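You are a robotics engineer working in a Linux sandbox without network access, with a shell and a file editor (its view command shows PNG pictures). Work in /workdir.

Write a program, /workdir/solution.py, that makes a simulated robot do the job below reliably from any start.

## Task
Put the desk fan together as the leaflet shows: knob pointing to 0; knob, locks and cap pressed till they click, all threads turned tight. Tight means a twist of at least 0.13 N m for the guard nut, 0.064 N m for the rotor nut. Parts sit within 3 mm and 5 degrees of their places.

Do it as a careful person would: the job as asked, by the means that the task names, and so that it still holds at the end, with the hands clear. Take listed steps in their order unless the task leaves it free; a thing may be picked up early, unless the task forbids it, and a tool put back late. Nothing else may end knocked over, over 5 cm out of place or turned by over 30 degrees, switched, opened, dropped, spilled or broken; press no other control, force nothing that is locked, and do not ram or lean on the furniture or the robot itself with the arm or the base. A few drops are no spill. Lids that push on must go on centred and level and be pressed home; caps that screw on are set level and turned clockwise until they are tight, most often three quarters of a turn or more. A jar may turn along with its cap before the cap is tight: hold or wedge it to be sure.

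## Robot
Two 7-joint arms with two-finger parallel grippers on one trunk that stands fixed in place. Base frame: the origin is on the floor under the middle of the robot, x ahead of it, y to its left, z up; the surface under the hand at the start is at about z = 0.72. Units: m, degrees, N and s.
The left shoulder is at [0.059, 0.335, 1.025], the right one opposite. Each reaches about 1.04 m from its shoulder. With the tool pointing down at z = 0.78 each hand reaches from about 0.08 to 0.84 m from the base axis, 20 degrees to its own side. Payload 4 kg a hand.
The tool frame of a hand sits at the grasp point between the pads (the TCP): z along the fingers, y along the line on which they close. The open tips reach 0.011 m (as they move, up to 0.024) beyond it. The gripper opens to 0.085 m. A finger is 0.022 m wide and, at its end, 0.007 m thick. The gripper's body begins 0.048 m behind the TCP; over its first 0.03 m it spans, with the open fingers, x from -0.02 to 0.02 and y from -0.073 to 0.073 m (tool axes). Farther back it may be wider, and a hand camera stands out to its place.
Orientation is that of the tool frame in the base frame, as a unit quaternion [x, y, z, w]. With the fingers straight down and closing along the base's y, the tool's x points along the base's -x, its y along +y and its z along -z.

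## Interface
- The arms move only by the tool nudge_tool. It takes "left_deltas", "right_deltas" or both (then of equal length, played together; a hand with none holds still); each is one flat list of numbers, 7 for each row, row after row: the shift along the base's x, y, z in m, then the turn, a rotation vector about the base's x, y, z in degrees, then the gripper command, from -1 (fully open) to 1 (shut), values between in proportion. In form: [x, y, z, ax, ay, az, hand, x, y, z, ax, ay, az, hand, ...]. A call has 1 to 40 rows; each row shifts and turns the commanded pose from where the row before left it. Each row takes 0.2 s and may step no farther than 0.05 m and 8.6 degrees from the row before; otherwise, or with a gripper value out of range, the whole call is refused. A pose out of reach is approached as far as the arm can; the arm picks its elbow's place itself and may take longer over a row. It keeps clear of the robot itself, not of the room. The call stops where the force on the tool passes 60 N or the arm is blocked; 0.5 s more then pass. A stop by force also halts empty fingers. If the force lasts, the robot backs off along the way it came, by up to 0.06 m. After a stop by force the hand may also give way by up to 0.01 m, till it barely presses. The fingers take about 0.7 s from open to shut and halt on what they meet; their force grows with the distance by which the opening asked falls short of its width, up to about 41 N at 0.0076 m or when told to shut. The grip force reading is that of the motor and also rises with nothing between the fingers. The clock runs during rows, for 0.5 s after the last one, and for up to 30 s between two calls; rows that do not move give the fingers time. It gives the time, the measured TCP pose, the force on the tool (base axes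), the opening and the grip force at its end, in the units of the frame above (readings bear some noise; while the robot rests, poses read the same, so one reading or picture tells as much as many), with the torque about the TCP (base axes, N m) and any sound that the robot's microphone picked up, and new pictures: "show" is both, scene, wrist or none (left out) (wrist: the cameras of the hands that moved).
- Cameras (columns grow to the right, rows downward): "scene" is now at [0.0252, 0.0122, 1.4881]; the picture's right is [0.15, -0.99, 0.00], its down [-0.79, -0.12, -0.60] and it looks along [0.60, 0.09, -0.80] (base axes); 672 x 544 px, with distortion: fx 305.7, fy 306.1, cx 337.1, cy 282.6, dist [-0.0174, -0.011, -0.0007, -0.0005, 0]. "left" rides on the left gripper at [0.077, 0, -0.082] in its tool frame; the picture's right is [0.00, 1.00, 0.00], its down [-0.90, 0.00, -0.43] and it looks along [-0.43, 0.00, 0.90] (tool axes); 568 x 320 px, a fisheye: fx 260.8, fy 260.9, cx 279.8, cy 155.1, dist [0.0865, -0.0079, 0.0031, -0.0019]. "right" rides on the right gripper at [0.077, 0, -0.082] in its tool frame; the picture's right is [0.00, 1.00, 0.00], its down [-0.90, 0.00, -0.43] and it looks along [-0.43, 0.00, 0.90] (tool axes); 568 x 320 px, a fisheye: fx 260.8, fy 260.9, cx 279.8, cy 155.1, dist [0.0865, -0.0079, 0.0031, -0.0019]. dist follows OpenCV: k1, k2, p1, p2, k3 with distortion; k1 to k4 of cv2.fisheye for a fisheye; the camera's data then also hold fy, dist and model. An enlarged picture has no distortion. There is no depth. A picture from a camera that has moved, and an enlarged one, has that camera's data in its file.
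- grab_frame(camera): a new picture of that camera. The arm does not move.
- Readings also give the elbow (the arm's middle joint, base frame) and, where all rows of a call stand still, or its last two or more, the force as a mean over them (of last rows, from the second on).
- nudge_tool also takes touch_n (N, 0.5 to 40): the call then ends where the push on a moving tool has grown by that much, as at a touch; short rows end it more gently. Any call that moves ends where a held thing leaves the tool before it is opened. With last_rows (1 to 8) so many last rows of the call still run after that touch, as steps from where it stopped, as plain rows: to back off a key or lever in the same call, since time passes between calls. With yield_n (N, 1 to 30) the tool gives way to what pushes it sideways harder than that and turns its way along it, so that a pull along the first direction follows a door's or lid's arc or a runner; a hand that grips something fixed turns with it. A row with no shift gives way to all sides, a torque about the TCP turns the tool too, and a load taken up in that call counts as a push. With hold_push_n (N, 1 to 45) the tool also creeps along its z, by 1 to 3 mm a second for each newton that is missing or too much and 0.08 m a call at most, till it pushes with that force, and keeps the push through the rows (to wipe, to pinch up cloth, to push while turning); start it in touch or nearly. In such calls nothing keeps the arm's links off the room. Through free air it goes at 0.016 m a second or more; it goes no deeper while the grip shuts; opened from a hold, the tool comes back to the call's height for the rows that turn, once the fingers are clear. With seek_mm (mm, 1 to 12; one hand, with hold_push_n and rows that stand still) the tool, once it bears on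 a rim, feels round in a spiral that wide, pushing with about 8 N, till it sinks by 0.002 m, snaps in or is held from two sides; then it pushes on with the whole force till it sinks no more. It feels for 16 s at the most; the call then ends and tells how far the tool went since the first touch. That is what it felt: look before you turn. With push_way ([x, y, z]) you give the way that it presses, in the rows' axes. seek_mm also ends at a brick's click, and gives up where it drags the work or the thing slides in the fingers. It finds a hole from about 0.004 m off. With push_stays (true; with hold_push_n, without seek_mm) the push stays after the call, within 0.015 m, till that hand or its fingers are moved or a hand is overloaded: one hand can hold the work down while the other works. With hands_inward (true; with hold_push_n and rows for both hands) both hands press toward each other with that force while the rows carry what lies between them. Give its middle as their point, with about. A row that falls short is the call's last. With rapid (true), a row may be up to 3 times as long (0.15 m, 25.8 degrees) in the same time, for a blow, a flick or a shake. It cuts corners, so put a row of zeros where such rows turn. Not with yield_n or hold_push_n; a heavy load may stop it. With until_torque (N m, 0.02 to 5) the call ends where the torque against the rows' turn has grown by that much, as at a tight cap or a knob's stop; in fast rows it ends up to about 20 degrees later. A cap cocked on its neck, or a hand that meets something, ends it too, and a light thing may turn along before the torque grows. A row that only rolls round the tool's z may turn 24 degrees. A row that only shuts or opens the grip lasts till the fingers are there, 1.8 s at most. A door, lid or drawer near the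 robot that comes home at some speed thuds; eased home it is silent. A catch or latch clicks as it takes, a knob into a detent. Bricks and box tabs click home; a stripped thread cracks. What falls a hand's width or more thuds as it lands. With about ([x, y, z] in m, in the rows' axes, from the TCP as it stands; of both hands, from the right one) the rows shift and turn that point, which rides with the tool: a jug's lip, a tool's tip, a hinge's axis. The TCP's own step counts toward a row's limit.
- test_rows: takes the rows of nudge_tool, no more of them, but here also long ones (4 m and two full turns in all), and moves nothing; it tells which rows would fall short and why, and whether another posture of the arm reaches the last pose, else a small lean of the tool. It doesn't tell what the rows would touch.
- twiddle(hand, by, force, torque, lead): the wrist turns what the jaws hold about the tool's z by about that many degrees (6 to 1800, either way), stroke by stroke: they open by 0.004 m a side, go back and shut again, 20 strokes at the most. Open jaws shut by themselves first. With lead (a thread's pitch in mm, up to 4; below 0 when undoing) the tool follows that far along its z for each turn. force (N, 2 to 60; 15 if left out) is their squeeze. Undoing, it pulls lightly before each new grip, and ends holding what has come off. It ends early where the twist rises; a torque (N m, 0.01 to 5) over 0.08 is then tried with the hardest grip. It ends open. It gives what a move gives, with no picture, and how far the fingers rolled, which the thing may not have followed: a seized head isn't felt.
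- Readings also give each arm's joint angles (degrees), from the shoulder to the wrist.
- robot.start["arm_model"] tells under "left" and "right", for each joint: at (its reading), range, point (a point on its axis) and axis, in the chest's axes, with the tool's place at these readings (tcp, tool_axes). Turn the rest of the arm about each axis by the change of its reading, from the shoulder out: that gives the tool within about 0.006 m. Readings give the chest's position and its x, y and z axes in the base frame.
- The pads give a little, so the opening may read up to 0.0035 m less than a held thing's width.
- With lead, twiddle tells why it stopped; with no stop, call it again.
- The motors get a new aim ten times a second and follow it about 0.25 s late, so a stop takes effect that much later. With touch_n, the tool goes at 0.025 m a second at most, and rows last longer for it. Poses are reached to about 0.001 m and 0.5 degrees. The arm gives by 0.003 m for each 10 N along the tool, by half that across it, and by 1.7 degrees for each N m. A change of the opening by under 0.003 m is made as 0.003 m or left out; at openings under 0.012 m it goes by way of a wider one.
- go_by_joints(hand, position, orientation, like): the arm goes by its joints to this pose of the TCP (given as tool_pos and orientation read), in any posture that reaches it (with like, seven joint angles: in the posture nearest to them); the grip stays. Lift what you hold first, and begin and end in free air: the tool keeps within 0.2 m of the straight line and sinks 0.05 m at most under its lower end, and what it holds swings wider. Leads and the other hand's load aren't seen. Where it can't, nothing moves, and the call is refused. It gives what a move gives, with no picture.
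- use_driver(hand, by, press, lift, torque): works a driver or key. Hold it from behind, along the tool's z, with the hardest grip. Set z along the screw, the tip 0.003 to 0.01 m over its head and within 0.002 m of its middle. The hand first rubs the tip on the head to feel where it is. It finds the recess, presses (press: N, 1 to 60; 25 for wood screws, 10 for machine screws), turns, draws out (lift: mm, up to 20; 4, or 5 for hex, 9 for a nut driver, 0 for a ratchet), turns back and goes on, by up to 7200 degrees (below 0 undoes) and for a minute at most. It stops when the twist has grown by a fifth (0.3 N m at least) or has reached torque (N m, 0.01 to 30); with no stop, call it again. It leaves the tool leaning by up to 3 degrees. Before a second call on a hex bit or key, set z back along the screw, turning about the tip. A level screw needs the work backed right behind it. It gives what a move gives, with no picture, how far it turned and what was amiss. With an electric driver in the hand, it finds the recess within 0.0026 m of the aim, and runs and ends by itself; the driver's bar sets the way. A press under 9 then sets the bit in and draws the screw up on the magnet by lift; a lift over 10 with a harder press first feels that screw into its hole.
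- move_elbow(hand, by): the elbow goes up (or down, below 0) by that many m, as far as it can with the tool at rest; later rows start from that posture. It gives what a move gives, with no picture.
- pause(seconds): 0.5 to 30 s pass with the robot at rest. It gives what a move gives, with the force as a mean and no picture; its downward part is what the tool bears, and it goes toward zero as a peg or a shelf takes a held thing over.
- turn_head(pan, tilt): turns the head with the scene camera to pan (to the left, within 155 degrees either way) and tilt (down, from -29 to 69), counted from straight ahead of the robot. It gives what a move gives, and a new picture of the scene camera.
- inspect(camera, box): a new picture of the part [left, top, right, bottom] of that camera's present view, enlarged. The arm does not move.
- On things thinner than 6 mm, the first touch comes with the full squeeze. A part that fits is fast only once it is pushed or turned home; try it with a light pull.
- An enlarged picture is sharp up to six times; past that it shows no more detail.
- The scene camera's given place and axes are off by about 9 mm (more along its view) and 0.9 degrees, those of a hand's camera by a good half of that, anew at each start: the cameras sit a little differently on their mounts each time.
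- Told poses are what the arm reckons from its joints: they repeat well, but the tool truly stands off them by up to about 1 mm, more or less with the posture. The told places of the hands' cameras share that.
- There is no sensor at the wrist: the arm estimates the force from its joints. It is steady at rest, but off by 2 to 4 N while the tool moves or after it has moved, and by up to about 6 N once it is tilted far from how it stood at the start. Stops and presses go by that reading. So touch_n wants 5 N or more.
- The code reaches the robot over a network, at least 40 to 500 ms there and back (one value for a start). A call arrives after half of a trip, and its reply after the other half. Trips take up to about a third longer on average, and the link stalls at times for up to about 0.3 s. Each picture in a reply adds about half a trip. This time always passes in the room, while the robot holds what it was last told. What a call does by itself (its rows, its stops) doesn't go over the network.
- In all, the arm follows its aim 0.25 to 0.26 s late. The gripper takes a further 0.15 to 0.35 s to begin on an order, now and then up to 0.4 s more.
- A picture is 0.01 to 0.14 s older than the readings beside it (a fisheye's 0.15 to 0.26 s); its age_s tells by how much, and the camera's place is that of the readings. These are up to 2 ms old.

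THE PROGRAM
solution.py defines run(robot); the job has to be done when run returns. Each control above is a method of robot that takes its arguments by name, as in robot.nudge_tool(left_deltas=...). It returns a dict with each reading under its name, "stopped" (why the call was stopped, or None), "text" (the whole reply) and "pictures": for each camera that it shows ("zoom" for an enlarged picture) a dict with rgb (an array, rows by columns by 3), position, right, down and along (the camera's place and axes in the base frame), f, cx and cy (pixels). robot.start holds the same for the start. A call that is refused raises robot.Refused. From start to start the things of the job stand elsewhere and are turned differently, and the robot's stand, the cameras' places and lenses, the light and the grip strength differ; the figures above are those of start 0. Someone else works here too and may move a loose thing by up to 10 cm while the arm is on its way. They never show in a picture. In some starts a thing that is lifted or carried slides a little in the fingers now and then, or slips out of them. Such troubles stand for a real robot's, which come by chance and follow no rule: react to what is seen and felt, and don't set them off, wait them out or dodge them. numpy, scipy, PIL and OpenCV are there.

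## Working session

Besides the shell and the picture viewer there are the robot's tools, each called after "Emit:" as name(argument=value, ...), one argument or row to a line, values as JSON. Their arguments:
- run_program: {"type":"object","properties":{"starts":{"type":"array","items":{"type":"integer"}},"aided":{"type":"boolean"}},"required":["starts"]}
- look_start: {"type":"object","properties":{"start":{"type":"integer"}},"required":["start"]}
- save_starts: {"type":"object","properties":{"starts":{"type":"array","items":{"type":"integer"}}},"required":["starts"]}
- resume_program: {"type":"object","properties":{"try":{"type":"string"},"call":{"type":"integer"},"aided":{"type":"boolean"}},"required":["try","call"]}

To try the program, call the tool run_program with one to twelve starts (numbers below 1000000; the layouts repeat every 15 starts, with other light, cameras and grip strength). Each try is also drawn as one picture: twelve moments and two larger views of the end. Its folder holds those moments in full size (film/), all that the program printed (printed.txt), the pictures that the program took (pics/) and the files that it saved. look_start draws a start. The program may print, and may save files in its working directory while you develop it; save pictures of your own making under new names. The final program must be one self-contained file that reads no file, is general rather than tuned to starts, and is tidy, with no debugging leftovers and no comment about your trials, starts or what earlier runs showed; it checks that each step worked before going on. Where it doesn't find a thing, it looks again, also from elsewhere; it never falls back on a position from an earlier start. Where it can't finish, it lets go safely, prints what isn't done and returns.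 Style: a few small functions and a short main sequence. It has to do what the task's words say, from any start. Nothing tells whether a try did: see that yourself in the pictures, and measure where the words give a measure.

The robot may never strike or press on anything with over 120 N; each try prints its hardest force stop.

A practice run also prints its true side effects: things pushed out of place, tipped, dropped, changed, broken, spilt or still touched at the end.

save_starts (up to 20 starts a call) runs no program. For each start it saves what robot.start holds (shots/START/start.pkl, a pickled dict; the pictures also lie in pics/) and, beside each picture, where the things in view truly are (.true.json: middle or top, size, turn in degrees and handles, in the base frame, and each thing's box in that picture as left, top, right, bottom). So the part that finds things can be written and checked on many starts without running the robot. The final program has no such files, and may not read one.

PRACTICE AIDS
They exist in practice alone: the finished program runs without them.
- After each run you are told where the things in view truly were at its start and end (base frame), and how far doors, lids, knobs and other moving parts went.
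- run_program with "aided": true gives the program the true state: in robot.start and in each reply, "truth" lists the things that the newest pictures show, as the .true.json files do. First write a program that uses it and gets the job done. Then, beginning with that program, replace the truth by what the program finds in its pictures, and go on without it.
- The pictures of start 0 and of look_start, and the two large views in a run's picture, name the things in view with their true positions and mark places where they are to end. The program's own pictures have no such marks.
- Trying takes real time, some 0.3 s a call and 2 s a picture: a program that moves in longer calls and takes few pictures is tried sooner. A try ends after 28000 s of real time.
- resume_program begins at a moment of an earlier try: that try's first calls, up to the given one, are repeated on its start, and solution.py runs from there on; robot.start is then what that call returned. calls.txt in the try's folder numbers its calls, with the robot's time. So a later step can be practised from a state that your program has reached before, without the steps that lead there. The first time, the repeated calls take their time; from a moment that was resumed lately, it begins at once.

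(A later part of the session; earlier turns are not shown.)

```bash
cd /workdir/dev; ls -la; wc -l p*.py harness.py; cat b.sh; cat p0_head.py p1_models.py
```

```text
total 232
drwxr-xr-x 2 agent agent  4096 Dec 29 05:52 .
drwxr-xr-x 8 agent agent  4096 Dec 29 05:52 ..
-rwxr-xr-x 1 agent agent   209 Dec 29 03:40 b.sh
-rw-r--r-- 1 agent agent   176 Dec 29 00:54 calL0.npy
-rw-r--r-- 1 agent agent   176 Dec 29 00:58 calL1.npy
-rw-r--r-- 1 agent agent   176 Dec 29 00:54 calR0.npy
-rw-r--r-- 1 agent agent   176 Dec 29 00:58 calR1.npy
-rw-r--r-- 1 agent agent   574 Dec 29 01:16 dbg.py
-rw-r--r-- 1 agent agent  1624 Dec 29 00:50 e1.py
-rw-r--r-- 1 agent agent   889 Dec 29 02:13 e10.py
-rw-r--r-- 1 agent agent   749 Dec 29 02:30 e11.py
-rw-r--r-- 1 agent agent  1848 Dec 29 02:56 e12.py
-rw-r--r-- 1 agent agent  2193 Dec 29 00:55 e2.py
-rw-r--r-- 1 agent agent   889 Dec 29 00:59 e3.py
-rw-r--r-- 1 agent agent   671 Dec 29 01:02 e4.py
-rw-r--r-- 1 agent agent   842 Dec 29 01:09 e5.py
-rw-r--r-- 1 agent agent   981 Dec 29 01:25 e6.py
-rw-r--r-- 1 agent agent  1968 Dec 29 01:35 e7.py
-rw-r--r-- 1 agent agent   116 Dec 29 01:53 e8.py
-rw-r--r-- 1 agent agent  1514 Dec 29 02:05 e9.py
-rw-r--r-- 1 agent agent  5674 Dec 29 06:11 e_flip.py
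-rw-r--r-- 1 agent agent   921 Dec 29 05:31 e_lean.py
-rw-r--r-- 1 agent agent   135 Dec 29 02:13 ed.py
-rw-r--r-- 1 agent agent  1636 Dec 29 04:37 glare.py
-rw-r--r-- 1 agent agent  6152 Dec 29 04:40 harness.py
-rw-r--r-- 1 agent agent   338 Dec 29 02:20 lay.py
-rw-r--r-- 1 agent agent  3282 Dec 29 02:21 ld.py
-rwxr-xr-x 1 agent agent   346 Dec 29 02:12 lg.sh
-rw-r--r-- 1 agent agent  4410 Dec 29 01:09 lib0.py
-rwxr-xr-x 1 agent agent    44 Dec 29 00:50 mk.sh
-rw-r--r-- 1 agent agent   474 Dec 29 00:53 mont.py
-rw-r--r-- 1 agent agent  4290 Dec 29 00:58 off.py
-rw-r--r-- 1 agent agent  2044 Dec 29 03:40 p0_head.py
-rw-r--r-- 1 agent agent 10062 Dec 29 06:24 p1_models.py
-rw-r--r-- 1 agent agent  7327 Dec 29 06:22 p2_vision.py
-rw-r--r-- 1 agent agent  3809 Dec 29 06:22 p2b_search.py
-rw-r--r-- 1 agent agent  8670 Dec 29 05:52 p3_arm.py
-rw-r--r-- 1 agent agent  2398 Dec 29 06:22 p4_calib.py
-rw-r--r-- 1 agent agent  9967 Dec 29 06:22 p5_bench.py
-rw-r--r-- 1 agent agent 13976 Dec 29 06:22 p6_handle.py
-rw-r--r-- 1 agent agent  4098 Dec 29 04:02 p7_main.py
-rw-r--r-- 1 agent agent   541 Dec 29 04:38 sc.py
-rwxr-xr-x 1 agent agent   353 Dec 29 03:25 sm.sh
   82 p0_head.py
  179 p1_models.py
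  139 p2_vision.py
   68 p2b_search.py
  179 p3_arm.py
   44 p4_calib.py
  195 p5_bench.py
  281 p6_handle.py
   99 p7_main.py
  105 harness.py
 1371 total
#!/bin/bash
cd /workdir/dev; cat p[0-9]*.py harness.py "$@" > /workdir/solution.py; cd /tmp; python3 -m pyflakes /workdir/solution.py 2>/dev/null | head; python3 -c "exec(open('/workdir/solution.py').read())"
"""Puts the desk fan together, in the order of its leaflet.

Every part is known by the shape of its edges. The hand cameras, first calibrated on the fan's
base, find a part before it is gripped, measure it in the fingers and check it once it is placed.
Lengths are in metres and angles in degrees; the drawings of the parts are in millimetres.
"""
from collections import namedtuple
from contextlib import suppress
from dataclasses import dataclass
from functools import cache, partial
from itertools import product

import cv2
import numpy as np
from scipy.optimize import least_squares, linear_sum_assignment
from scipy.spatial.transform import Rotation

MM = 0.001
TABLE = 0.72
UP = np.array([0.0, 0.0, 1.0])
RNG = np.random.default_rng(0)


class Trouble(Exception):
    """An attempt that failed, and that may be repeated."""


class Lost(Exception):
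    """Something without which the job cannot go on."""


# ---------------------------------------------------------------- poses

def pose(at=(0, 0, 0), yaw=0.0):
    """The upright pose at a place, as a 4 x 4 matrix."""
    return twist([*at, 0, 0, np.radians(yaw)])


def twist(six):
    """The pose for a shift and a rotation vector."""
    out = np.eye(4)
    out[:3, :3], out[:3, 3] = Rotation.from_rotvec(six[3:]).as_matrix(), six[:3]
    return out


def moved(frame, points):
    return np.asarray(points) @ frame[:3, :3].T + frame[:3, 3]


def raised(frame, height):
    return pose(UP * height) @ frame


def inv(frame):
    return np.linalg.inv(frame)


def unit(vectors):
    return vectors / (np.linalg.norm(vectors, axis=-1, keepdims=True) + 1e-12)


def wrap(angle, period=360):
    return (angle + period / 2) % period - period / 2


def bearing(vector):
    return np.degrees(np.arctan2(vector[1], vector[0]))


def yaw_of(frame):
    return bearing(frame[:, 1]) - 90


def tilt_of(frame):
    return np.degrees(np.arccos(np.clip(frame[2, 2], -1, 1)))


def apart(a, b):
    """The level distance between two poses."""
    return np.linalg.norm(a[:2, 3] - b[:2, 3])




# ---------------------------------------------------------------- drawings of the parts

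BLUE, YELLOW, RED = (-0.7, 0, 0.7), (0.7, 0, -0.7), (0.8, -0.4, -0.4)
INK, GREY = (1, 0, -0.3), (0, 0, 0)


def edge(points, outward, z, fillet=0.0, facing=1, tone=GREY):
    """Rows of: a point on a level edge, the normals of its wall and face, rounding, colour."""
    rows = np.zeros((len(points), 13))
    rows[:, :2], rows[:, 2], rows[:, 3:5] = np.multiply(points, MM), z * MM, outward
    rows[:, 8], rows[:, 9], rows[:, 10:] = facing, fillet * MM, tone
    return rows


def spokes(count, start=0.0, span=360.0):
    angles = np.radians(start + span * (np.arange(count) + 0.5) / count)
    return np.c_[np.cos(angles), np.sin(angles)]


def circle(radius, z, count=48, hole=False, at=(0, 0), arc=(0, 360), **kind):
    out = spokes(count, *arc)
    return edge(out * radius + at, -out if hole else out, z, **kind)


def flank(radius, z, **kind):
    """Points on the upright lines that may bound a round wall, as it is seen from one side."""
    rows = circle(radius, z, 24, fillet=0.01, facing=0, **kind)
    rows[:, 3:5], rows[:, 6:8] = spokes(24, -7.5), spokes(24, 7.5)
    return rows


def box(half_x, half_y, z, count=12, corner=1.0, hole=False, at=(0, 0), **kind):
    half, along = np.array([half_x, half_y]), np.linspace(-1, 1, count)[:, None]
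    out = np.repeat(spokes(4, -45).round(), count, axis=0)
    points = out * half + np.tile(along, (4, 1)) * abs(out[:, ::-1]) * (half - corner)
    return edge(points + at, -out if hole else out, z, **kind)


def outline(corners, z, parts=1, **kind):
    """The edge of a polygon whose corners go clockwise round its matter."""
    corners = np.c_[corners, z * np.ones(len(corners))]
    sides = np.roll(corners, -1, axis=0) - corners
    points = np.vstack([corners + sides * (part + 0.5) / parts for part in range(parts)])
    outward = np.tile(unit(sides[:, :2])[:, ::-1] * [-1, 1], (parts, 1))
    return edge(points[:, :2], outward, points[:, 2], **kind)


def fluted(radius, depth, lobes, z, phase, **kind):
    angles = 2 * np.pi * np.arange(8 * lobes) / (8 * lobes)
    reach = radius - depth * (1 - np.cos(lobes * (angles - np.radians(phase)))) / 2
    return outline((np.c_[np.cos(angles), np.sin(angles)] * reach[:, None])[::-1], z, **kind)


def dots(points, z):
    return np.c_[points, np.full(len(points), z)] * MM


class Shape:
    """A thing's edges, its colours, the drums that hide them, and the turn after which it repeats."""

    def __init__(self, name, edges, marks=(), drums=((0, 0, 0),), period=0, wires=()):
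        self.name, self.edges, self.marks = name, np.vstack(edges), marks
        self.drums, self.period = drums, period
        self.radius = np.linalg.norm(self.edges[:, :2], axis=1).max()
        self.height = self.edges[:, 2].max()
        self.middle = (self.edges[:, :3].min(0) + self.edges[:, :3].max(0)) / 2
        self.size = np.linalg.norm(self.edges[:, :3] - self.middle, axis=1).max()
        self.stances = [pose(yaw=yaw) for yaw in range(0, period or 1, 6 if self.radius > 0.03 else 10)]
        self.hull = np.vstack([self.edges[:, :3]] + [dots(spokes(8 + int(radius)) * radius, z)
                                                     for radius, *ends in (*drums, *wires) for z in ends])

    def under(self, part, point):
        """This shape with a round part standing on it."""
        shown = np.linalg.norm(self.edges[:, :2] - point[:2], axis=1) > part.radius + 2 * MM
        return Shape(self.name, [self.edges[shown], part.edges + np.r_[point, np.zeros(10)]],
                     period=self.period)


class Drum(Shape):
    """The plain outline by which a small part is known however it lies.

    A ring on its underside tells the two ends apart.
    """

    def __init__(self, name, paint, tone, radii, height, ring, *more):
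        self.underside = Shape("underside", [circle(ring, 0, 24, hole=True, facing=-1)])
        ends = [circle(radius, z, 32, fillet=0.01, facing=facing, tone=tone)
                for radius, z, facing in zip(radii, (0, height), (-1, 1))]
        flanks = [flank(np.interp(share, (0, 1), radii), share * height, tone=tone)
                  for share in np.linspace(0.1, 0.9, 6)]
        super().__init__(name, [*ends, *flanks, self.underside.edges, *more],
                         [(paint, dots(spokes(8) * 0.75 * radii[1], height / 2))],
                         [(0.7 * radii[1], 0, height)], 360)
        self.flip = twist([0, 0, self.height, np.pi, 0, 0])
        on_side = twist([-self.height / 2, 0, self.radius, 0, np.pi / 2, 0])
        self.stances = [pose(), self.flip, *[pose(yaw=yaw) @ on_side for yaw in range(0, 360, 12)]]


CORNERS = spokes(4) * 107
STEM = (0, -122)
FIGURES = [
    [-8, 231, -21, 238, -30, 252, -34, 269, -34, 297, -30, 312, -20, 326, -9, 330, 8, 330, 19, 324,
     29, 311, 33, 292, 32, 267, 28, 249, 21, 238, 8, 232],
    [-2, 248, 8, 252, 12, 270, 11, 302, 8, 309, 2, 314, -9, 309, -13, 294, -12, 258, -9, 252],
    [208, 96, 208, 112, 229, 113, 229, 173, 208, 162, 207, 176, 231, 194, 252, 194, 252, 113,
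     272, 112, 272, 96],
    [216, -129, 216, -110, 256, -70, 261, -58, 252, -46, 242, -49, 235, -59, 216, -56, 224, -38,
     240, -30, 259, -30, 271, -34, 282, -50, 281, -69, 274, -80, 243, -112, 284, -114, 284, -129]]
BLADE = np.array([
    (23.8, -7.6, 7.5), (23.2, 7.4, 16.9), (31.4, 14.2, 18.1), (41.6, 26, 19.1), (53.9, 43.1, 19.9),
    (61, 44.7, 18.7), (70.6, 41.3, 16.7), (78.9, 22, 12.7), (81.4, 8.7, 10), (81.7, -6.5, 7),
    (73.6, -17.3, 4.9), (66, -21.4, 4), (58.6, -20.9, 4), (47.4, -17.6, 4.4)])

DIGITS = Shape("digits", [outline(np.reshape(figure, (-1, 2)) / 10 + STEM, 28.2, 2, tone=INK)
                          for figure in FIGURES], drums=[(41, 28, 100)], period=360)
SHAFT = Shape("shaft", [circle(11.5, 115, 32), circle(7, 122.3, 24), box(3.7, 3.7, 147.2, 5, 1),
                        circle(2.4, 156, 12)], drums=[(7, 115, 122), (4, 122, 147), (2.8, 147, 156)])
MOTOR = Shape("motor", [circle(40.9, 100, 64, fillet=2.2), box(15.8, 15.8, 104.4, 10, 2),
                        SHAFT.edges[::2]], drums=[(41, 28, 100), (12, 100, 114), *SHAFT.drums])
BASE = Shape(
    "base", [box(74.8, 109.8, 28, 24, 32, at=(0, -40), fillet=4, tone=BLUE),
             box(74.8, 109.8, 0, 24, 32, at=(0, -40), fillet=3, facing=-1, tone=BLUE),
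             MOTOR.edges, DIGITS.edges[::2]],
    [("blue", dots(spokes(12) * (62, 90) + (0, -40), 28)), ("pale", dots(spokes(8) * 30, 100))],
    MOTOR.drums, 360)
TRAY = Shape("tray", [box(119.5, 194.5, 12, 81, 12), box(117, 192, 12, 80, 12, hole=True)],
             [("grey", box(107, 182, 4, 8, 12)[:, :3]), ("table", box(137, 212, 0, 8, 12)[:, :3])],
             period=180)
REAR_GUARD = Shape(
    "rear guard", [circle(97, 44, 96), circle(92, 44, 96, hole=True), circle(97, 32, facing=-1),
                   circle(35.8, 4.6), box(16.2, 16.2, 4.6, 12, 2, hole=True),
                   *[circle(8.9, 43.5, 16, at=at, arc=(bearing(at) - 90, 180)) for at in CORNERS],
                   *[circle(1.8, 58, 6, at=at) for at in CORNERS]],
    [("pale", dots(spokes(12) * 94.5, 44))], period=90, wires=[(92, 20), (85, 9), (72, 4), (54, 3)])
FRONT_GUARD = Shape(
    "front guard", [circle(96.8, 9.2, 96, tone=BLUE, fillet=0.01),
                    circle(96.8, 0, 96, tone=BLUE, facing=-1),
                    circle(25.9, 42.2, fillet=1.5), circle(12, 49, 32),
                    *[circle(3.1, 5.2, 10, at=at, hole=True) for at in CORNERS],
                    *[circle(9.3, 5.2, 20, at=at, arc=(bearing(at) - 110, 220), tone=BLUE, fillet=0.01)
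                      for at in CORNERS]],
    [("pale", dots(spokes(6) * 16, 42))], [(26, 28, 42), (13, 42, 48.5)], 90,
    [(92, 15), (85, 24), (70, 29), (55, 30), (40, 30)])
ROTOR = Shape(
    "rotor", [circle(20.9, 26.2, 64, fillet=1), box(4.2, 4.2, 26.2, 8, hole=True),
              *[outline(moved(pose(yaw=yaw), BLADE)[:, :2], BLADE[:, 2], 3, tone=BLUE)
                for yaw in range(0, 360, 90)]],
    [("blue", dots(np.r_[spokes(4) * 14, spokes(4, -35) * 55], 15))], [(21, 0, 25)], 90)
GUARD_NUT = Shape(
    "guard nut", [fluted(23.4, 2.3, 12, 14, 15), circle(13.35, 14, hole=True),
                  circle(23.9, 1.3, facing=-1, tone=BLUE)],
    [("blue", dots(spokes(8) * 17.5, 14))], period=30)
ROTOR_NUT = Shape("rotor nut", [fluted(13.1, 1.8, 8, 15.6, 22.5), circle(14, 0.5, facing=-1)],
                  [("pale", dots(spokes(8) * 7, 16))], period=45)
KNOB = Shape(
    "knob", [fluted(14, 0.6, 18, 16, 10, fillet=1.5)[::2], circle(14.1, 0, facing=-1),
             box(1.2, 4.95, 16.5, 10, 0.4, at=(0, 6.9), tone=RED)],
    [("red", dots([(0, 4), (0, 7), (0, 10)], 16.5)), ("pale", dots(spokes(5, 135, 270) * 8, 16))],
    period=360)
LOCK = Shape("lock", [circle(7.4, 14.6, 32), circle(7.8, 14, 24, fillet=0.01, tone=YELLOW),
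                      circle(7.8, 0, facing=-1, tone=YELLOW)], [("yellow", dots(spokes(4) * 4, 15))])
CAP = Shape("cap", [circle(20.1, 12.8, 32), circle(20.6, 12, 24, fillet=0.01, tone=BLUE),
                    circle(20.6, 0, facing=-1, tone=BLUE)],
            [("blue", dots(np.r_[spokes(4) * 15, spokes(4) * 5], 13))])
PIN = Shape(
    "pin", [circle(1.8, 8.8, 12), circle(3, 3, 24, tone=YELLOW),
            circle(9.3, 0, 32, arc=(-65, 220), tone=BLUE, fillet=0.01),
            circle(9.3, -3, 32, arc=(-65, 220), tone=BLUE, facing=-1),
            circle(96.8, 4, 24, at=-CORNERS[0], arc=(22, 46), tone=BLUE, fillet=0.01),
            circle(96.8, -5.2, 24, at=-CORNERS[0], arc=(22, 46), tone=BLUE, facing=-1)],
    drums=[(2, 0, 8)])
FALLEN = {KNOB: Drum("knob", "pale", GREY, (14.1, 13.7), 15.7, 3.1),
          ROTOR_NUT: Drum("rotor nut", "pale", GREY, (13.8, 12.3), 15.6, 3),
          GUARD_NUT: Drum("guard nut", "blue", GREY, (23.8, 22.5), 14, 23.8,
                          circle(13.35, 14, 24, hole=True), circle(13.35, 0, 24, hole=True, facing=-1)),
          LOCK: Drum("lock", "yellow", YELLOW, (7.8, 7.7), 14.5, 3.2),
          CAP: Drum("cap", "blue", BLUE, (20.6, 20.5), 12.3, 12.6)}
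```

```bash
cd /workdir/dev; cat p2_vision.py p2b_search.py
```

```text
# ---------------------------------------------------------------- seeing

class View:
    """An undistorted picture with the pose of its camera, corrected for the way it is mounted."""

    def __init__(self, picture, mount=np.zeros(6), blocked=None):
        self.told = camera_pose(picture)
        self.camera = self.told @ twist(mount)
        self.focal, self.centre = picture["f"], np.array([picture["cx"], picture["cy"]])
        self.rgb, self.blocked = picture["rgb"], blocked
        self.light = cv2.GaussianBlur(self.rgb.astype(np.float32), (0, 0), 0.8) + 25
        self.paints = paints(self)
        self.unglared = max(np.mean(self.rgb.min(2) < 244), 0.6)

    def project(self, points):
        local = moved(inv(self.camera), points)
        return local[..., :2] / np.maximum(local[..., 2:], MM) * self.focal + self.centre

    def shows(self, points):
        pixels = self.project(points)
        inside = ((pixels > 3) & (pixels < np.array(self.light.shape[1::-1]) - 4)).all(axis=-1)
        return inside & ~self.blocked(points) if self.blocked else inside


def camera_pose(picture):
    out = pose(picture["position"])
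    axes = np.array([picture["right"], picture["down"], picture["along"]]).T
    out[:3, :3] = Rotation.from_matrix(axes).as_matrix()
    return out


def sample(image, pixels):
    return cv2.remap(image, pixels.astype(np.float32), None, cv2.INTER_LINEAR,
                     borderMode=cv2.BORDER_REPLICATE)


def hidden(points, eye, drums):
    """Which points lie behind one of the upright drums (radius, bottom, top)."""
    out = np.zeros(len(points), bool)
    ray = eye - points
    nearest = -(points[:, :2] * ray[:, :2]).sum(1) / ((ray[:, :2] ** 2).sum(1) + 1e-12)
    for radius, bottom, top in np.multiply(drums, MM):
        ends = (np.array([[bottom], [top]]) - points[:, 2]) / (ray[:, 2] + 1e-12)
        first, last = np.maximum(ends.min(0), 0), ends.max(0)
        closest = points[:, :2] + ray[:, :2] * np.clip(nearest, first, last)[:, None]
        out |= (last > first) & (np.linalg.norm(closest, axis=1) < radius - 0.5 * MM)
    return out


def visible_edges(view, shape, where, anywhere=False):
    """The edge points of a shape that the view should show, their directions and colours."""
    eye = moved(inv(where), view.camera[:3, 3])
    points, wall, face, fillet, tones = np.split(shape.edges, [3, 6, 9, 10], axis=1)
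    along, ray = np.cross(wall, face), eye - points
    face_on = (ray * face).sum(1) > 0
    sides = ((ray * wall).sum(1) > 0).astype(int) + face_on
    tones = np.where(face_on[:, None], tones, -tones)
    bulge = unit(np.cross(along, ray))
    bulge *= np.sign((bulge * (wall + face)).sum(1, keepdims=True))
    keep = ((sides == 1) | (sides == 2) & (fillet[:, 0] == 0)) & ~hidden(points, eye, shape.drums)
    points = moved(where, points + fillet * (bulge - wall - face))
    keep &= anywhere or view.shows(points)
    return points[keep], along[keep] @ where[:3, :3].T, tones[keep]


def across_edges(view, points, along):
    """The directions across edges, in space and in the picture, and the pixels in a metre there."""
    normals = unit(np.cross(points - view.camera[:3, 3], along))
    ahead, across = (view.project(points + way * MM) - view.project(points)
                     for way in (along, normals))
    square = unit(ahead)[:, ::-1] * [1, -1]
    scale = (across * square).sum(1) / MM
    return normals, square * np.sign(scale)[:, None], abs(scale)


def edge_candidates(view, shape, where, span, count=6):
    """The visible edge points, their normals, and the picture's edges near: offsets, strengths."""
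    points, along, tones = visible_edges(view, shape, where)
    normals, square, scale = across_edges(view, points, along)
    if not len(points):
        return points, normals, np.zeros((0, count)), np.zeros((0, count))
    half = int(min(span * scale.max(), 200)) + 5
    grid = view.project(points)[:, None] + np.arange(-half, half + 1)[:, None] * square[:, None]
    ahead = square[:, None, ::-1] * [1, -1]
    profile = np.mean([sample(view.light, grid + s * ahead) for s in range(-2, 3)], axis=0)
    change = (profile[:, 2:] - profile[:, :-2]) / 2 / cv2.blur(profile, (13, 1))[:, 1:-1]
    tint = (cv2.blur(change, (7, 1)) * tones[:, None]).sum(2)
    fitting = np.where(tones.any(1)[:, None], np.clip(tint / 0.012, 0, 1), 1)
    slope = np.linalg.norm(change, axis=2)
    before, middle, after = slope[:, :-2], slope[:, 1:-1], slope[:, 2:]
    peaks = np.where((middle > before) & (middle >= after), middle * fitting[:, 1:-1], 0)
    fine = np.clip((before - after) / (2 * (before - 2 * middle + after) - 1e-9), -0.5, 0.5)
    best = np.argsort(-peaks, axis=1)[:, :count]
    offsets = (best - half + 2 + np.take_along_axis(fine, best, 1)) / scale[:, None]
    peaks = np.take_along_axis(peaks, best, 1) ** 2
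    return points, normals, offsets, peaks / (peaks + 0.025 ** 2)


Fit = namedtuple("Fit", "pose score")


def fit(views, shape, guess, spread, about=None, starts=120):
    """The pose near a guess at which a shape's edges lie best on those of some pictures.

    spread: how far off the guess may be, in mm and degrees along the axes of the frame `about`.
    """
    about = pose(moved(guess, shape.middle)) if about is None else about
    spread = np.r_[np.multiply(spread[:3], MM), np.radians(spread[3:])]
    grain = max(np.linalg.norm(guess[:3, 3] - views[0].camera[:3, 3]) / views[0].focal, 0.25 * MM)
    state, where = np.zeros(6), guess
    for share, count in ((1, starts), (0.25, starts // 4), (0, 1)):
        span = share * np.linalg.norm(spread * [1, 1, 0.7, *[shape.radius / 2] * 3]) * 0.7 + 2 * grain
        seen = [edge_candidates(view, shape, where, 3 * span) for view in views]
        points, normals, offsets, strengths = map(np.concatenate, zip(*seen))
        if len(points) < 10:
            return Fit(guess, 0.0)
        jacobian = np.c_[normals @ about[:3, :3],
                         np.cross(points - about[:3, 3], normals) @ about[:3, :3]] * spread
        steps = RNG.normal(size=(count, 6)) * share * (np.arange(count) > 0)[:, None]
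        for slack in np.r_[np.geomspace(span / 2, grain, 7), grain, grain]:
            misses = offsets - (steps @ jacobian.T)[..., None]
            votes = strengths / (1 + (misses / slack / 1.5) ** 2) ** 2
            weight, miss = votes.max(2), np.take_along_axis(misses, votes.argmax(2)[..., None], 2)
            pull = (weight[..., None] * jacobian).swapaxes(1, 2) / (3 * slack) ** 2
            steps += np.linalg.solve(pull @ jacobian + np.eye(6),
                                     pull @ miss - (state + steps)[..., None])[..., 0]
        best = np.argmax(weight.mean(1) - 0.004 * ((state + steps) ** 2).sum(1))
        state = state + steps[best]
        where = about @ twist(state * spread) @ inv(about) @ guess
    return Fit(where, weight.mean() / views[-1].unglared)


def refit(views, shape, guess, near, far, about=None):
    """Fits a shape near a guess, or farther from it where it fits clearly better there."""
    near, far = np.multiply([near, far], [1] * 5 + [shape.period > 0])
    seen, other = (fit(views, shape, guess, spread, about) for spread in (near, far))
    if other.score > seen.score + 0.03:
        return fit(views, shape, other.pose, near + far / 5, about)
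    return seen


def paints(view):
    """Maps of how blue, yellow, red or pale each pixel is, from 0 to 1."""
    red, green, blue = cv2.split(view.light)
    blueness, yellowness, redness = ((a - b) / (a + b)
                                     for a, b in ((blue, red), (green, blue), (red, green)))
    maps = {"blue": np.clip((blueness - 0.07) / 0.07, 0, 1),
            "yellow": np.clip((yellowness - 0.09) / 0.07, 0, 1)}
    maps["table"] = np.clip((np.percentile(blueness, 30) + 0.027 - blueness) / 0.01, 0, 1)
    maps["grey"] = 1 - maps["table"]
    least = max(np.median(redness), 0) + 0.03
    maps["red"] = np.clip((redness - least) / 0.04, 0, 1) * (1 - maps["yellow"])
    maps["pale"] = np.clip((green - 90) / 40, 0, 1) * (
        1 - np.max([maps["blue"], maps["yellow"], maps["red"]], axis=0))
    return maps


def colour_match(view, shape, where):
    match = 1.0
    for paint, marks in shape.marks:
        points = moved(where, marks)
        shown = view.shows(points) & ~hidden(marks, moved(inv(where), view.camera[:3, 3]),
                                             shape.drums)
        if shown.any():
            match *= sample(view.paints[paint], view.project(points[shown])[None]).mean()
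    return match


def search(view, shape, middle, reach, count=5, doubt=1, stances=None):
    """The likeliest poses of a shape that stands within reach of a point, fitted, best first."""
    step = np.clip(shape.radius / 20, 1.2 * MM, 6 * MM)
    size = 2 * int(reach / step) + 1
    corners = np.float32([(0, 0), (1, 0), (1, 1), (0, 1)]) * (size - 1)
    shift = lambda cells: np.c_[(np.array(cells) - size // 2) * step, np.zeros(len(cells))]
    blot = np.ones((int(step * view.focal / np.linalg.norm(middle - view.camera[:3, 3])) + 1,) * 2)
    slopes = [cv2.Sobel(np.log(view.light), -1, *order, scale=1 / 8) for order in ((1, 0), (0, 1))]

    @cache
    def response(tone, sector):
        x, y = np.cos(sector * np.pi / 8), np.sin(sector * np.pi / 8)
        across, along = x * slopes[0] + y * slopes[1], x * slopes[1] - y * slopes[0]
        power = np.maximum(across @ np.float32(tone), 0) ** 2 if any(tone) else (across ** 2).sum(2)
        return cv2.dilate(power / (power + 4 * (along ** 2).sum(2) + 0.02 ** 2), blot)

    def swept(image, point):
        warp = cv2.getPerspectiveTransform(corners, np.float32(view.project(point + shift(corners))))
        return cv2.warpPerspective(image, warp, (size, size), flags=cv2.WARP_INVERSE_MAP)

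    poses = [pose(middle) @ stance for stance in stances or shape.stances]
    best, which = np.zeros((size, size)), np.zeros((size, size), int)
    for index, where in enumerate(poses):
        points, along, tones = (part[::len(part) // 60 + 1]
                                for part in visible_edges(view, shape, where, anywhere=True))
        sectors = np.round(bearing(across_edges(view, points, along)[1].T) / 22.5) % 16
        score = sum(swept(response(tuple(tone), sector), point)
                    for point, tone, sector in zip(points, tones, sectors)) / len(points)
        for paint, marks in shape.marks:
            score *= sum(swept(view.paints[paint], mark) for mark in moved(where, marks)) / len(marks)
        which[score > best], best = index, np.maximum(best, score)
    peaks = best * (best == cv2.dilate(best, np.ones((9, 9))))
    finds = []
    for row, column in zip(*np.unravel_index(np.argsort(-peaks, axis=None)[:count], peaks.shape)):
        if peaks[row, column] > 0.4 * peaks.max():
            guess = pose(shift([(column, row)])[0]) @ poses[which[row, column]]
            find = fit([view], shape, guess, (step / MM, step / MM, doubt, 0, 0, 4), starts=40)
            finds.append(Fit(find.pose, find.score * colour_match(view, shape, find.pose)))
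    return sorted(finds, key=lambda find: -find.score)
```

```bash
cd /workdir/dev; cat p3_arm.py p4_calib.py p5_bench.py
```

```text
# ---------------------------------------------------------------- the arms

OPEN = 0.085
HIGH = TABLE + 0.25


def tool_pose(at, heading, lean=0.0):
    """Fingers down, the camera's side towards a heading, the fingers leaning towards that side."""
    out = pose(at)
    out[:3, :3] = Rotation.from_euler("ZXY", [heading, 180, lean], degrees=True).as_matrix()
    return out


def heading_of(tool):
    return bearing(tool[:, 1]) + 90


def tip_reach(width):
    """How far the fingertips stand beyond the grasp point at an opening."""
    return np.sqrt(0.05715 ** 2 - (width / 2 - 0.0053) ** 2) - 0.0324


def hand_boxes(width):
    """The lower and upper corners of boxes round the fingers, the body and the camera."""
    gap, tip = width / 2 / MM, tip_reach(width) / MM
    finger = np.array([[(-11, gap, tip - 18), (11, gap + 8, tip)],
                       [(-13, gap, tip - 42), (13, gap + 17, tip - 18)],
                       [(-20, gap - 5, -78), (20, gap + 32, tip - 42)]])
    other = finger.copy()
    other[:, :, 1] = -finger[:, ::-1, 1]
    rest = [[(-20, -40, -78), (20, 40, -48)], [(-53, -45, -310), (45, 45, -78)],
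            [(40, -48, -125), (105, 48, -75)]]
    return np.concatenate([finger, other, rest]) * MM


def behind_hand(tool, width, points, eye):
    """Which points the fingers or the gripper's body hide from an eye."""
    eye, points = moved(inv(tool), eye), moved(inv(tool), points)
    ends = (hand_boxes(width)[:7, :, None] - eye) / (points - eye + 1e-12)
    enter, leave = ends.min(1).max(-1), ends.max(1).min(-1)
    return ((enter < leave) & (enter < 1) & (leave > 0)).any(0)


Load = namedtuple("Load", "shape hold width")


class Arm:
    """One arm with its gripper and camera."""

    def __init__(self, robot, side):
        self.robot, self.side, self.sign = robot, side, 1 if side == "left" else -1
        self.shoulder = np.array([0.059, 0.335 * self.sign, 1.025])
        self.clicks, self.load, self.origin, self.spill = 0, None, None, None
        self.note(robot.start)
        self.lens = robot.start["pictures"][side]
        self.eye = inv(self.tool) @ camera_pose(self.lens)
        self.mount, self.opening = np.zeros(6), OPEN

    def note(self, reply):
        read = lambda name: reply[f"{self.side}_{name}"]
        self.reply, self.width, self.force = reply, read("grip_width"), np.array(read("force"))
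        self.tool = pose(read("tool_pos"))
        self.tool[:3, :3] = Rotation.from_quat(read("orientation")).as_matrix()
        self.clicks += any("snap" in line for line in reply["text"].splitlines() if "heard" in line)
        if self.load and self.width < self.load.width - 0.004:
            self.load, self.spill = None, self.tool @ inv(self.load.hold)
            raise Trouble("the part slipped out of the fingers")
        return reply

    def roll(self, tool):
        """How far a pose is turned from facing away from the shoulder."""
        return wrap(heading_of(tool) - bearing(tool[:3, 3] - self.shoulder))

    def strain(self, tool):
        """0 for an easy pose, 1 near the end of the arm's reach or of a joint's range."""
        wrist = moved(tool, (0, 0, -0.31)) - self.shoulder
        stretch = np.linalg.norm(wrist)
        bend = np.degrees(np.arccos(wrist @ tool[:3, 2] / stretch)) - np.interp(
            stretch, (0.3, 0.5, 0.68, 0.735), (86, 56, 26, 0))
        return max(0, (stretch - 0.66) / 0.06, (0.38 - stretch) / 0.08, (bend - 85) / 22,
                   (abs(self.roll(tool)) - 60) / 90)

    def play(self, rows, **options):
        command = 1 - 2 * np.clip(self.opening, 0, OPEN) / OPEN
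        for first in range(0, len(rows), 40):
            flat = [float(value) for row in rows[first:first + 40] for value in (*row, command)]
            if self.note(self.robot.nudge_tool(**{f"{self.side}_deltas": flat}, **options))["stopped"]:
                break
        return self.reply["stopped"]

    def path(self, start, goal, step):
        """Poses along the straight way between two, turning the way that the wrist allows."""
        shift = goal[:3, 3] - start[:3, 3]
        turn = self.roll(goal) - self.roll(start) + wrap(
            bearing(goal[:3, 3] - self.shoulder) - bearing(start[:3, 3] - self.shoulder))
        swing = Rotation.from_matrix((inv(start) @ pose(yaw=-turn) @ goal)[:3, :3]).as_rotvec()
        angle = abs(turn) + np.degrees(np.linalg.norm(swing))
        count = int(max(np.linalg.norm(shift) / step, angle / 8)) + 1
        return [pose(start[:3, 3] + share * shift, share * turn) @ pose(-start[:3, 3]) @ start
                @ twist([0, 0, 0, *share * swing]) for share in np.linspace(0, 1, count + 1)]

    def move(self, goal, step=0.035, **options):
        """Goes straight to a pose, by steps of that length. Tells why it stopped, if it did."""
        path = self.path(self.tool, goal, step)
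        rows = [[*(b - a)[:3, 3], *Rotation.from_matrix((b @ inv(a))[:3, :3]).as_rotvec(degrees=True)]
                for a, b in zip(path, path[1:])]
        return self.play(rows + [[0] * 6], **options)

    def settle(self, goal, step=0.035):
        """Goes to a pose through free air, and takes out what is left of the error."""
        self.move(goal, step)
        if np.linalg.norm((goal - self.tool)[:3, 3]) > 0.7 * MM:
            self.move(goal)

    def travel(self, goal, height=HIGH, step=0.035):
        """Rises, crosses over to a pose and comes down on it."""
        if self.tool[2, 3] < height - 0.005:
            self.move(raised(self.tool, height - self.tool[2, 3]), step)
        if goal[2, 3] < height - 0.005:
            self.move(raised(goal, height - goal[2, 3]), step)
        self.move(goal, step)

    def park(self):
        """Goes aside, and there puts the elbow back where it is of most use."""
        aside = tool_pose((0.38, 0.5 * self.sign, HIGH + 0.07), 30 * self.sign)
        if apart(self.tool, aside) > 0.02:
            self.travel(aside)
            self.note(self.robot.go_by_joints(
                hand=self.side, position=aside[:3, 3].tolist(), like=[-10, 10, -25, 100, 5, 70, 0],
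                orientation=Rotation.from_matrix(aside[:3, :3]).as_quat().tolist()))

    def grip(self, opening):
        self.opening = opening
        self.play([[0] * 6])

    def aimed(self, point, distance, heading, lean):
        """The pose in which the camera looks at a point from a distance."""
        tool = tool_pose((0, 0, 0), heading, lean)
        return pose(point - moved(tool @ self.eye, (0, 0, distance))) @ tool

    def watch(self, point, distance, leans=(25, 15, 5)):
        """Brings the camera to look at a point, the easiest way."""
        self.opening = OPEN
        goal = min((self.aimed(point, distance, bearing(point - self.shoulder), lean)
                    for lean in leans), key=self.strain)
        self.travel(raised(goal, max(HIGH - goal[2, 3], 0)))

    def unseen(self, tool, width, load, points):
        """Which points are hidden from the camera by the hand and its load, or out of its view."""
        camera = tool @ self.eye
        local = moved(inv(camera), points)
        out = behind_hand(tool, width, points, camera[:3, 3])
        if load:
            part, drum = load.hold @ inv(tool), (load.shape.radius / MM, 0, load.shape.height / MM)
            out |= hidden(moved(part, points), moved(part, camera[:3, 3]), [drum])
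        return out | (abs(local[:, 1]) > 0.62 * np.hypot(local[:, 0], local[:, 2]))

    def look(self, shape, where, held=False):
        return self.view(moved(where, shape.middle), shape.size + 0.015, held)

    def view(self, point, radius, held=False):
        """An enlarged picture of the surroundings of a point, or of the part that is held."""
        lens, local = self.lens, moved(inv(self.tool @ self.eye @ twist(self.mount)), point)
        angle = np.arctan2(np.linalg.norm(local[:2]), local[2])
        bent = angle * np.polyval([*lens["dist"][::-1], 1], angle ** 2)
        middle = lens["f"] * bent * unit(local[:2]) + (lens["cx"], lens["cy"])
        half = np.clip(lens["f"] * np.arctan(radius / np.linalg.norm(local)), 35, 190)
        return View(zoom(self.robot, self.side, middle, half, lens), self.mount,
                    partial(self.unseen, self.tool, self.width, None if held else self.load))


def zoom(robot, camera, middle, half, lens):
    size = np.array(lens["rgb"].shape[1::-1])
    middle = np.clip(middle, (half, 10), size - (half, 10))
    reach = np.array([half, min(half / 2, middle[1], size[1] - middle[1])])
    frame = np.clip([middle - reach, middle + reach], 0, size)
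    return robot.inspect(camera=camera, box=frame.ravel().tolist())["pictures"]["zoom"]


# ---------------------------------------------------------------- calibration

SPOT = pose((0.012, -0.11, 0.028))


def solve_mount(sightings, base):
    """The camera's mount and the base's pose that best explain where its digits were seen."""
    def misses(values):
        where = base @ SPOT @ twist([*values[6:8], 0, 0, 0, values[8]])
        errors = [inv(where) @ told @ twist(values[:6]) @ seen for told, seen in sightings]
        return np.r_[values[:6] / np.repeat([0.006, 0.01], 3),
                     np.ravel([[*error[:3, 3] / (0.4 * MM), yaw_of(error) / 0.15] for error in errors])]

    values = least_squares(misses, np.zeros(9), x_scale=MM).x
    return values[:6], base @ SPOT @ twist([*values[6:8], 0, 0, 0, values[8]]) @ inv(SPOT)


def calibrate(arm, base):
    """Finds how a hand's camera is mounted, from the digits on the base seen from many sides."""
    sightings = []
    for roll, lean, distance, aside in (
            (0, 25, 0.34, 0), (-45, 25, 0.27, 0.09), (-80, 5, 0.27, -0.09), (-135, 0, 0.28, 0),
            (0, 5, 0.27, -0.1), (0, 30, 0.27, 0.1), (0, 20, 0.27, -0.1), (135, 0, 0.28, 0),
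            (80, 5, 0.27, 0.09), (45, 25, 0.27, -0.09)):
        spot = (base @ SPOT)[:3, 3]
        goal = arm.aimed(spot, distance, bearing(spot - arm.shoulder) + roll, lean) @ pose((0, aside, 0))
        goal = raised(goal, max(TABLE + 0.19 - goal[2, 3], 0))
        eye = (inv(base) @ goal @ arm.eye)[:3, 3]
        if arm.strain(goal) > 1 or hidden(DIGITS.edges[:, :3], eye, BASE.drums).mean() > 0.3:
            continue
        arm.move(goal)
        view = arm.view(spot, 0.075 if sightings else 0.14)
        rough = (fit([view], BASE, base, (6, 6, 6, 0.5, 0.5, 1.5), base @ SPOT) if sightings
                 else search(view, BASE, base[:3, 3], 0.07, doubt=6, stances=[pose(yaw=yaw_of(base))])[0])
        seen = fit([view], DIGITS, rough.pose, (1, 1, 3, 0.5, 0.5, 1), rough.pose @ SPOT)
        if seen.score > 0.5:
            sightings.append((view.told, inv(view.camera) @ seen.pose @ SPOT))
            arm.mount, base = solve_mount(sightings, base)
    if len(sightings) < 3:
        raise Trouble(f"the {arm.side} camera does not see the base")
    log('mount', arm.side, len(sightings), arm.mount * 1000, pstr(base), np.round([(inv(base @ SPOT) @ t @ twist(arm.mount) @ s)[:3, 3] * 1000 for t, s in sightings], 1).tolist())  #DBG
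    return base


# ---------------------------------------------------------------- the bench

PARTS = (REAR_GUARD, FRONT_GUARD, ROTOR, GUARD_NUT, CAP, KNOB, ROTOR_NUT, LOCK, LOCK, LOCK, LOCK)
SURE = 0.5
AREAS = [np.array([0.6, y, TABLE]) for y in (0.02, 0.36, -0.32)]


class Thing:
    def __init__(self, shape, where):
        self.shape, self.pose = shape, where


def gap_to_boxes(frame, boxes, points):
    local = moved(inv(frame), points)[:, None]
    return np.maximum(boxes[:, 0] - local, local - boxes[:, 1]).max(2).min(initial=1)


class Bench:
    """What is known of the table: the fan so far, the trays and the loose parts."""

    def __init__(self, robot):
        self.robot, self.arms = robot, [Arm(robot, "left"), Arm(robot, "right")]
        self.base, self.trays, self.loose, self.mounted = None, [], [], []
        self.scene_mount, self.doubts, self.misses = np.zeros(6), [], []

    def take(self, arm):
        """Gives an arm the room: the other goes aside."""
        for other in self.arms:
            if other is not arm:
                other.park()
        return arm

    def nearest(self, point):
        return min(self.arms, key=lambda arm: np.linalg.norm(point - arm.shoulder))

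    def scene_views(self, points=AREAS, radius=0.27):
        """Enlarged pictures of the head's camera, with both hands out of its way."""
        self.take(None)
        lens = self.robot.turn_head(pan=0, tilt=50)["pictures"]["scene"]
        whole = View(lens, self.scene_mount)
        return [View(zoom(self.robot, "scene", whole.project(point), radius * lens["f"]
                          / np.linalg.norm(point - lens["position"]), lens), self.scene_mount)
                for point in points]

    def floor(self, point):
        """The height of what lies under a point: the table, or the floor of a tray."""
        inside = [(abs(moved(inv(tray), point))[:2] < (0.118, 0.193)).all() for tray in self.trays]
        return TABLE + 0.004 * any(inside)

    def obstacles(self, skip=None):
        things = [(TRAY, tray) for tray in self.trays] + [(BASE, self.base)]
        things += [(shape, self.base @ seat) for shape, seat in self.mounted]
        things += [(thing.shape, thing.pose) for thing in self.loose if thing is not skip]
        return np.vstack([moved(where, shape.hull) for shape, where in things])

    def room(self, tool, width, points):
        """The hand's least distance from some points, the table and what stands behind the trays."""
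        boxes = hand_boxes(width)
        corners = moved(tool, np.array([list(product(*box.T)) for box in boxes]))
        height = corners[..., 2] - TABLE
        back = max(moved(tray, TRAY.hull)[:, 0].max() for tray in self.trays) + 0.025
        behind = (back + 0.2 * height - corners[..., 0])[height < 0.28].min(initial=1)
        near = points[(np.linalg.norm(points - tool[:3, 3], axis=1) < 0.22)
                      & (points[:, 2] > corners[..., 2].min() - 0.02)]
        return min(gap_to_boxes(tool, boxes, near), behind, height[6:].min() - 0.015)

    def headroom(self, tool, width, points):
        """The least room that the hand has on its way up from a pose."""
        return min(self.room(raised(tool, height), width, points)
                   for height in (0, 0.012, 0.03, 0.06, 0.09, 0.12))

    def free(self, find, shape):
        """Whether a find is clear of the fan and of the parts that are known."""
        inside = (abs(moved(inv(self.base), find.pose[:3, 3])[:2] - (0, -0.04)) < (0.08, 0.115)).all()
        return not inside and all(
            apart(find.pose, thing.pose) > max(shape.radius, 0.75 * thing.shape.radius) + 0.005
            for thing in self.loose)

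    def sight(self, view, shape, point, reach):
        """Where a picture shows a loose part of some shape near a point, the surest first."""
        point = np.r_[point[:2], TABLE + 0.003]
        finds = []
        for find in search(view, shape, point, reach, 8):
            eye, at = view.camera[:3, 3], find.pose[:3, 3]
            drop = (at - eye) * (self.floor(at) - at[2]) / (at - eye)[2]
            find = fit([view], shape, pose(drop) @ find.pose, (1, 1, 0.7, 0, 0, 1), starts=20)
            finds.append(Fit(find.pose, find.score * colour_match(view, shape, find.pose)))
        return sorted((find for find in finds if self.free(find, shape)), key=lambda find: -find.score)

    def outside(self):
        """The shape that the fan now shows from above, and its pose on the base."""
        shape, frame = BASE, pose()
        for part, seat in self.mounted:
            if part in (REAR_GUARD, FRONT_GUARD):
                shape, frame = part, seat
            elif part in (LOCK, CAP):
                shape = shape.under(part, (inv(frame) @ seat)[:3, 3])
        return shape, frame

    def find_fan(self, arm):
        """Looks at the fan from above: it may have been pushed or turned."""
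        shape, seat = self.outside()
        where = self.base @ seat
        self.take(arm).watch(moved(where, shape.middle), 0.3)
        view = arm.look(shape, where)
        seen = fit([view], shape, where, (3, 3, 0.5, 0, 0, 2))
        if seen.score < SURE:
            view = arm.view(where[:3, 3], 0.25)
            seen = search(view, shape, where[:3, 3], 0.12,
                          stances=[pose(yaw=yaw_of(where) + turn) for turn in range(-42, 43, 6)])[0]
        seen = max((fit([view], shape, seen.pose @ pose(yaw=turn), (1, 1, 0.5, 0, 0, 2), starts=12)
                    for turn in range(-32, 33, 4)), key=lambda find: find.score)
        log('fan', shape.name, pstr(seen.pose), round(seen.score, 2))  #DBG
        if seen.score < SURE:
            raise Lost("the fan is nowhere to be seen")
        base = seen.pose @ inv(seat)
        self.base = pose([*base[:2, 3], TABLE], yaw_of(base))

    def missing(self):
        parts = list(PARTS)
        for shape in [shape for shape, _ in self.mounted] + [thing.shape for thing in self.loose]:
            parts.remove(shape)
        return parts

    def overview(self, point, reach=0.13):
        """Looks at the table round a point with a hand's camera, and notes the parts there."""
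        point = np.r_[point[:2], TABLE]
        arm = self.take(self.nearest(point))
        arm.watch(point, 0.37)
        view = arm.view(point, 0.25)
        for index, tray in enumerate(self.trays):
            if apart(tray, pose(point)) < 0.15:
                seen = fit([view], TRAY, tray, (9, 9, 0.3, 0, 0, 1))
                self.trays[index] = seen.pose if seen.score > 0.4 else tray
        self.loose = [thing for thing in self.loose
                      if (abs(thing.pose[:3, 3] - point) > (reach - 0.02, reach - 0.02, 0.02)).any()]
        finds = cache(lambda shape: self.sight(view, shape, point, reach))
        for shape in self.missing():
            log('overview', shape.name, *[(np.round(f.pose[:3, 3] * 1000).tolist(), round(float(f.score), 2)) for f in finds(shape) if self.free(f, shape) and f.score > 0.3][:3])  #DBG
            self.loose += [Thing(shape, find.pose) for find in finds(shape)
                           if find.score > SURE and self.free(find, shape)][:1]
        return view

    def look_again(self):
        """After a mishap: looks at the fan, and wherever a part may have moved or fallen."""
        if self.trays:
            self.find_fan(self.nearest(self.base[:3, 3]))
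            for where in self.doubts + [arm.spill for arm in self.arms if arm.spill is not None]:
                self.overview(where[:3, 3])
        for arm in self.arms:
            arm.spill = None

    def locate(self, shape):
        """The loose parts of a shape. If none is known, the head and then the hands look for one."""
        def places():
            finds = [find for view, area in zip(self.scene_views(), AREAS)
                     for find in self.sight(view, shape, area, 0.26)]
            yield from (find.pose[:3, 3] for find in sorted(finds, key=lambda f: -f.score)[:2])
            yield from product((0.5, 0.7), (0.45, 0.25, 0.05, -0.15, -0.35))

        search_order = places()
        while shape not in [thing.shape for thing in self.loose]:
            place = next(search_order, None)
            if place is None:
                raise Lost(f"the {shape.name} is nowhere to be seen")
            self.overview(place)
        return [thing for thing in self.loose if thing.shape is shape]

    def survey(self):
        """Finds the base, calibrates all cameras on it, and finds the trays and the parts."""
        views = self.scene_views()

        def best(shape):
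            return max(((find, view) for view, area in zip(views, AREAS)
                        for find in search(view, shape, area, 0.26, doubt=10)),
                       key=lambda pair: pair[0].score)

        found, view = best(BASE)
        self.base = pose([*found.pose[:2, 3], TABLE], yaw_of(found.pose))
        for arm in self.arms:
            self.base = calibrate(self.take(arm), self.base)
        self.scene_mount[:3] = (self.base - found.pose)[:3, 3] @ view.told[:3, :3]
        for view in views:
            view.camera = view.told @ twist(self.scene_mount)
        guards = [np.r_[best(guard)[0].pose[:2, 3], TABLE] for guard in (FRONT_GUARD, REAR_GUARD)]
        for guard, view in zip(guards, self.scene_views(guards, 0.4)):
            tray = search(view, TRAY, guard, 0.12, 8, doubt=3, stances=[pose(yaw=yaw) for yaw in range(0, 180, 2)])[0]
            log('tray', guard, pstr(tray.pose), tray.score)  #DBG
            self.trays.append(pose([*tray.pose[:2, 3], TABLE], yaw_of(tray.pose)))
            near = np.sign(moved(inv(tray.pose), guard)[1])
            ends = [self.overview(moved(self.trays[-1], (0, end * near, 0))) for end in (0.1, -0.1)]
            self.trays[-1] = fit(ends, TRAY, self.trays[-1], (5, 5, 0.3, 0, 0, 1)).pose
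        log('trays', *map(pstr, self.trays), 'scene', self.scene_mount * 1000, 'missing', [s.name for s in self.missing()])  #DBG
```

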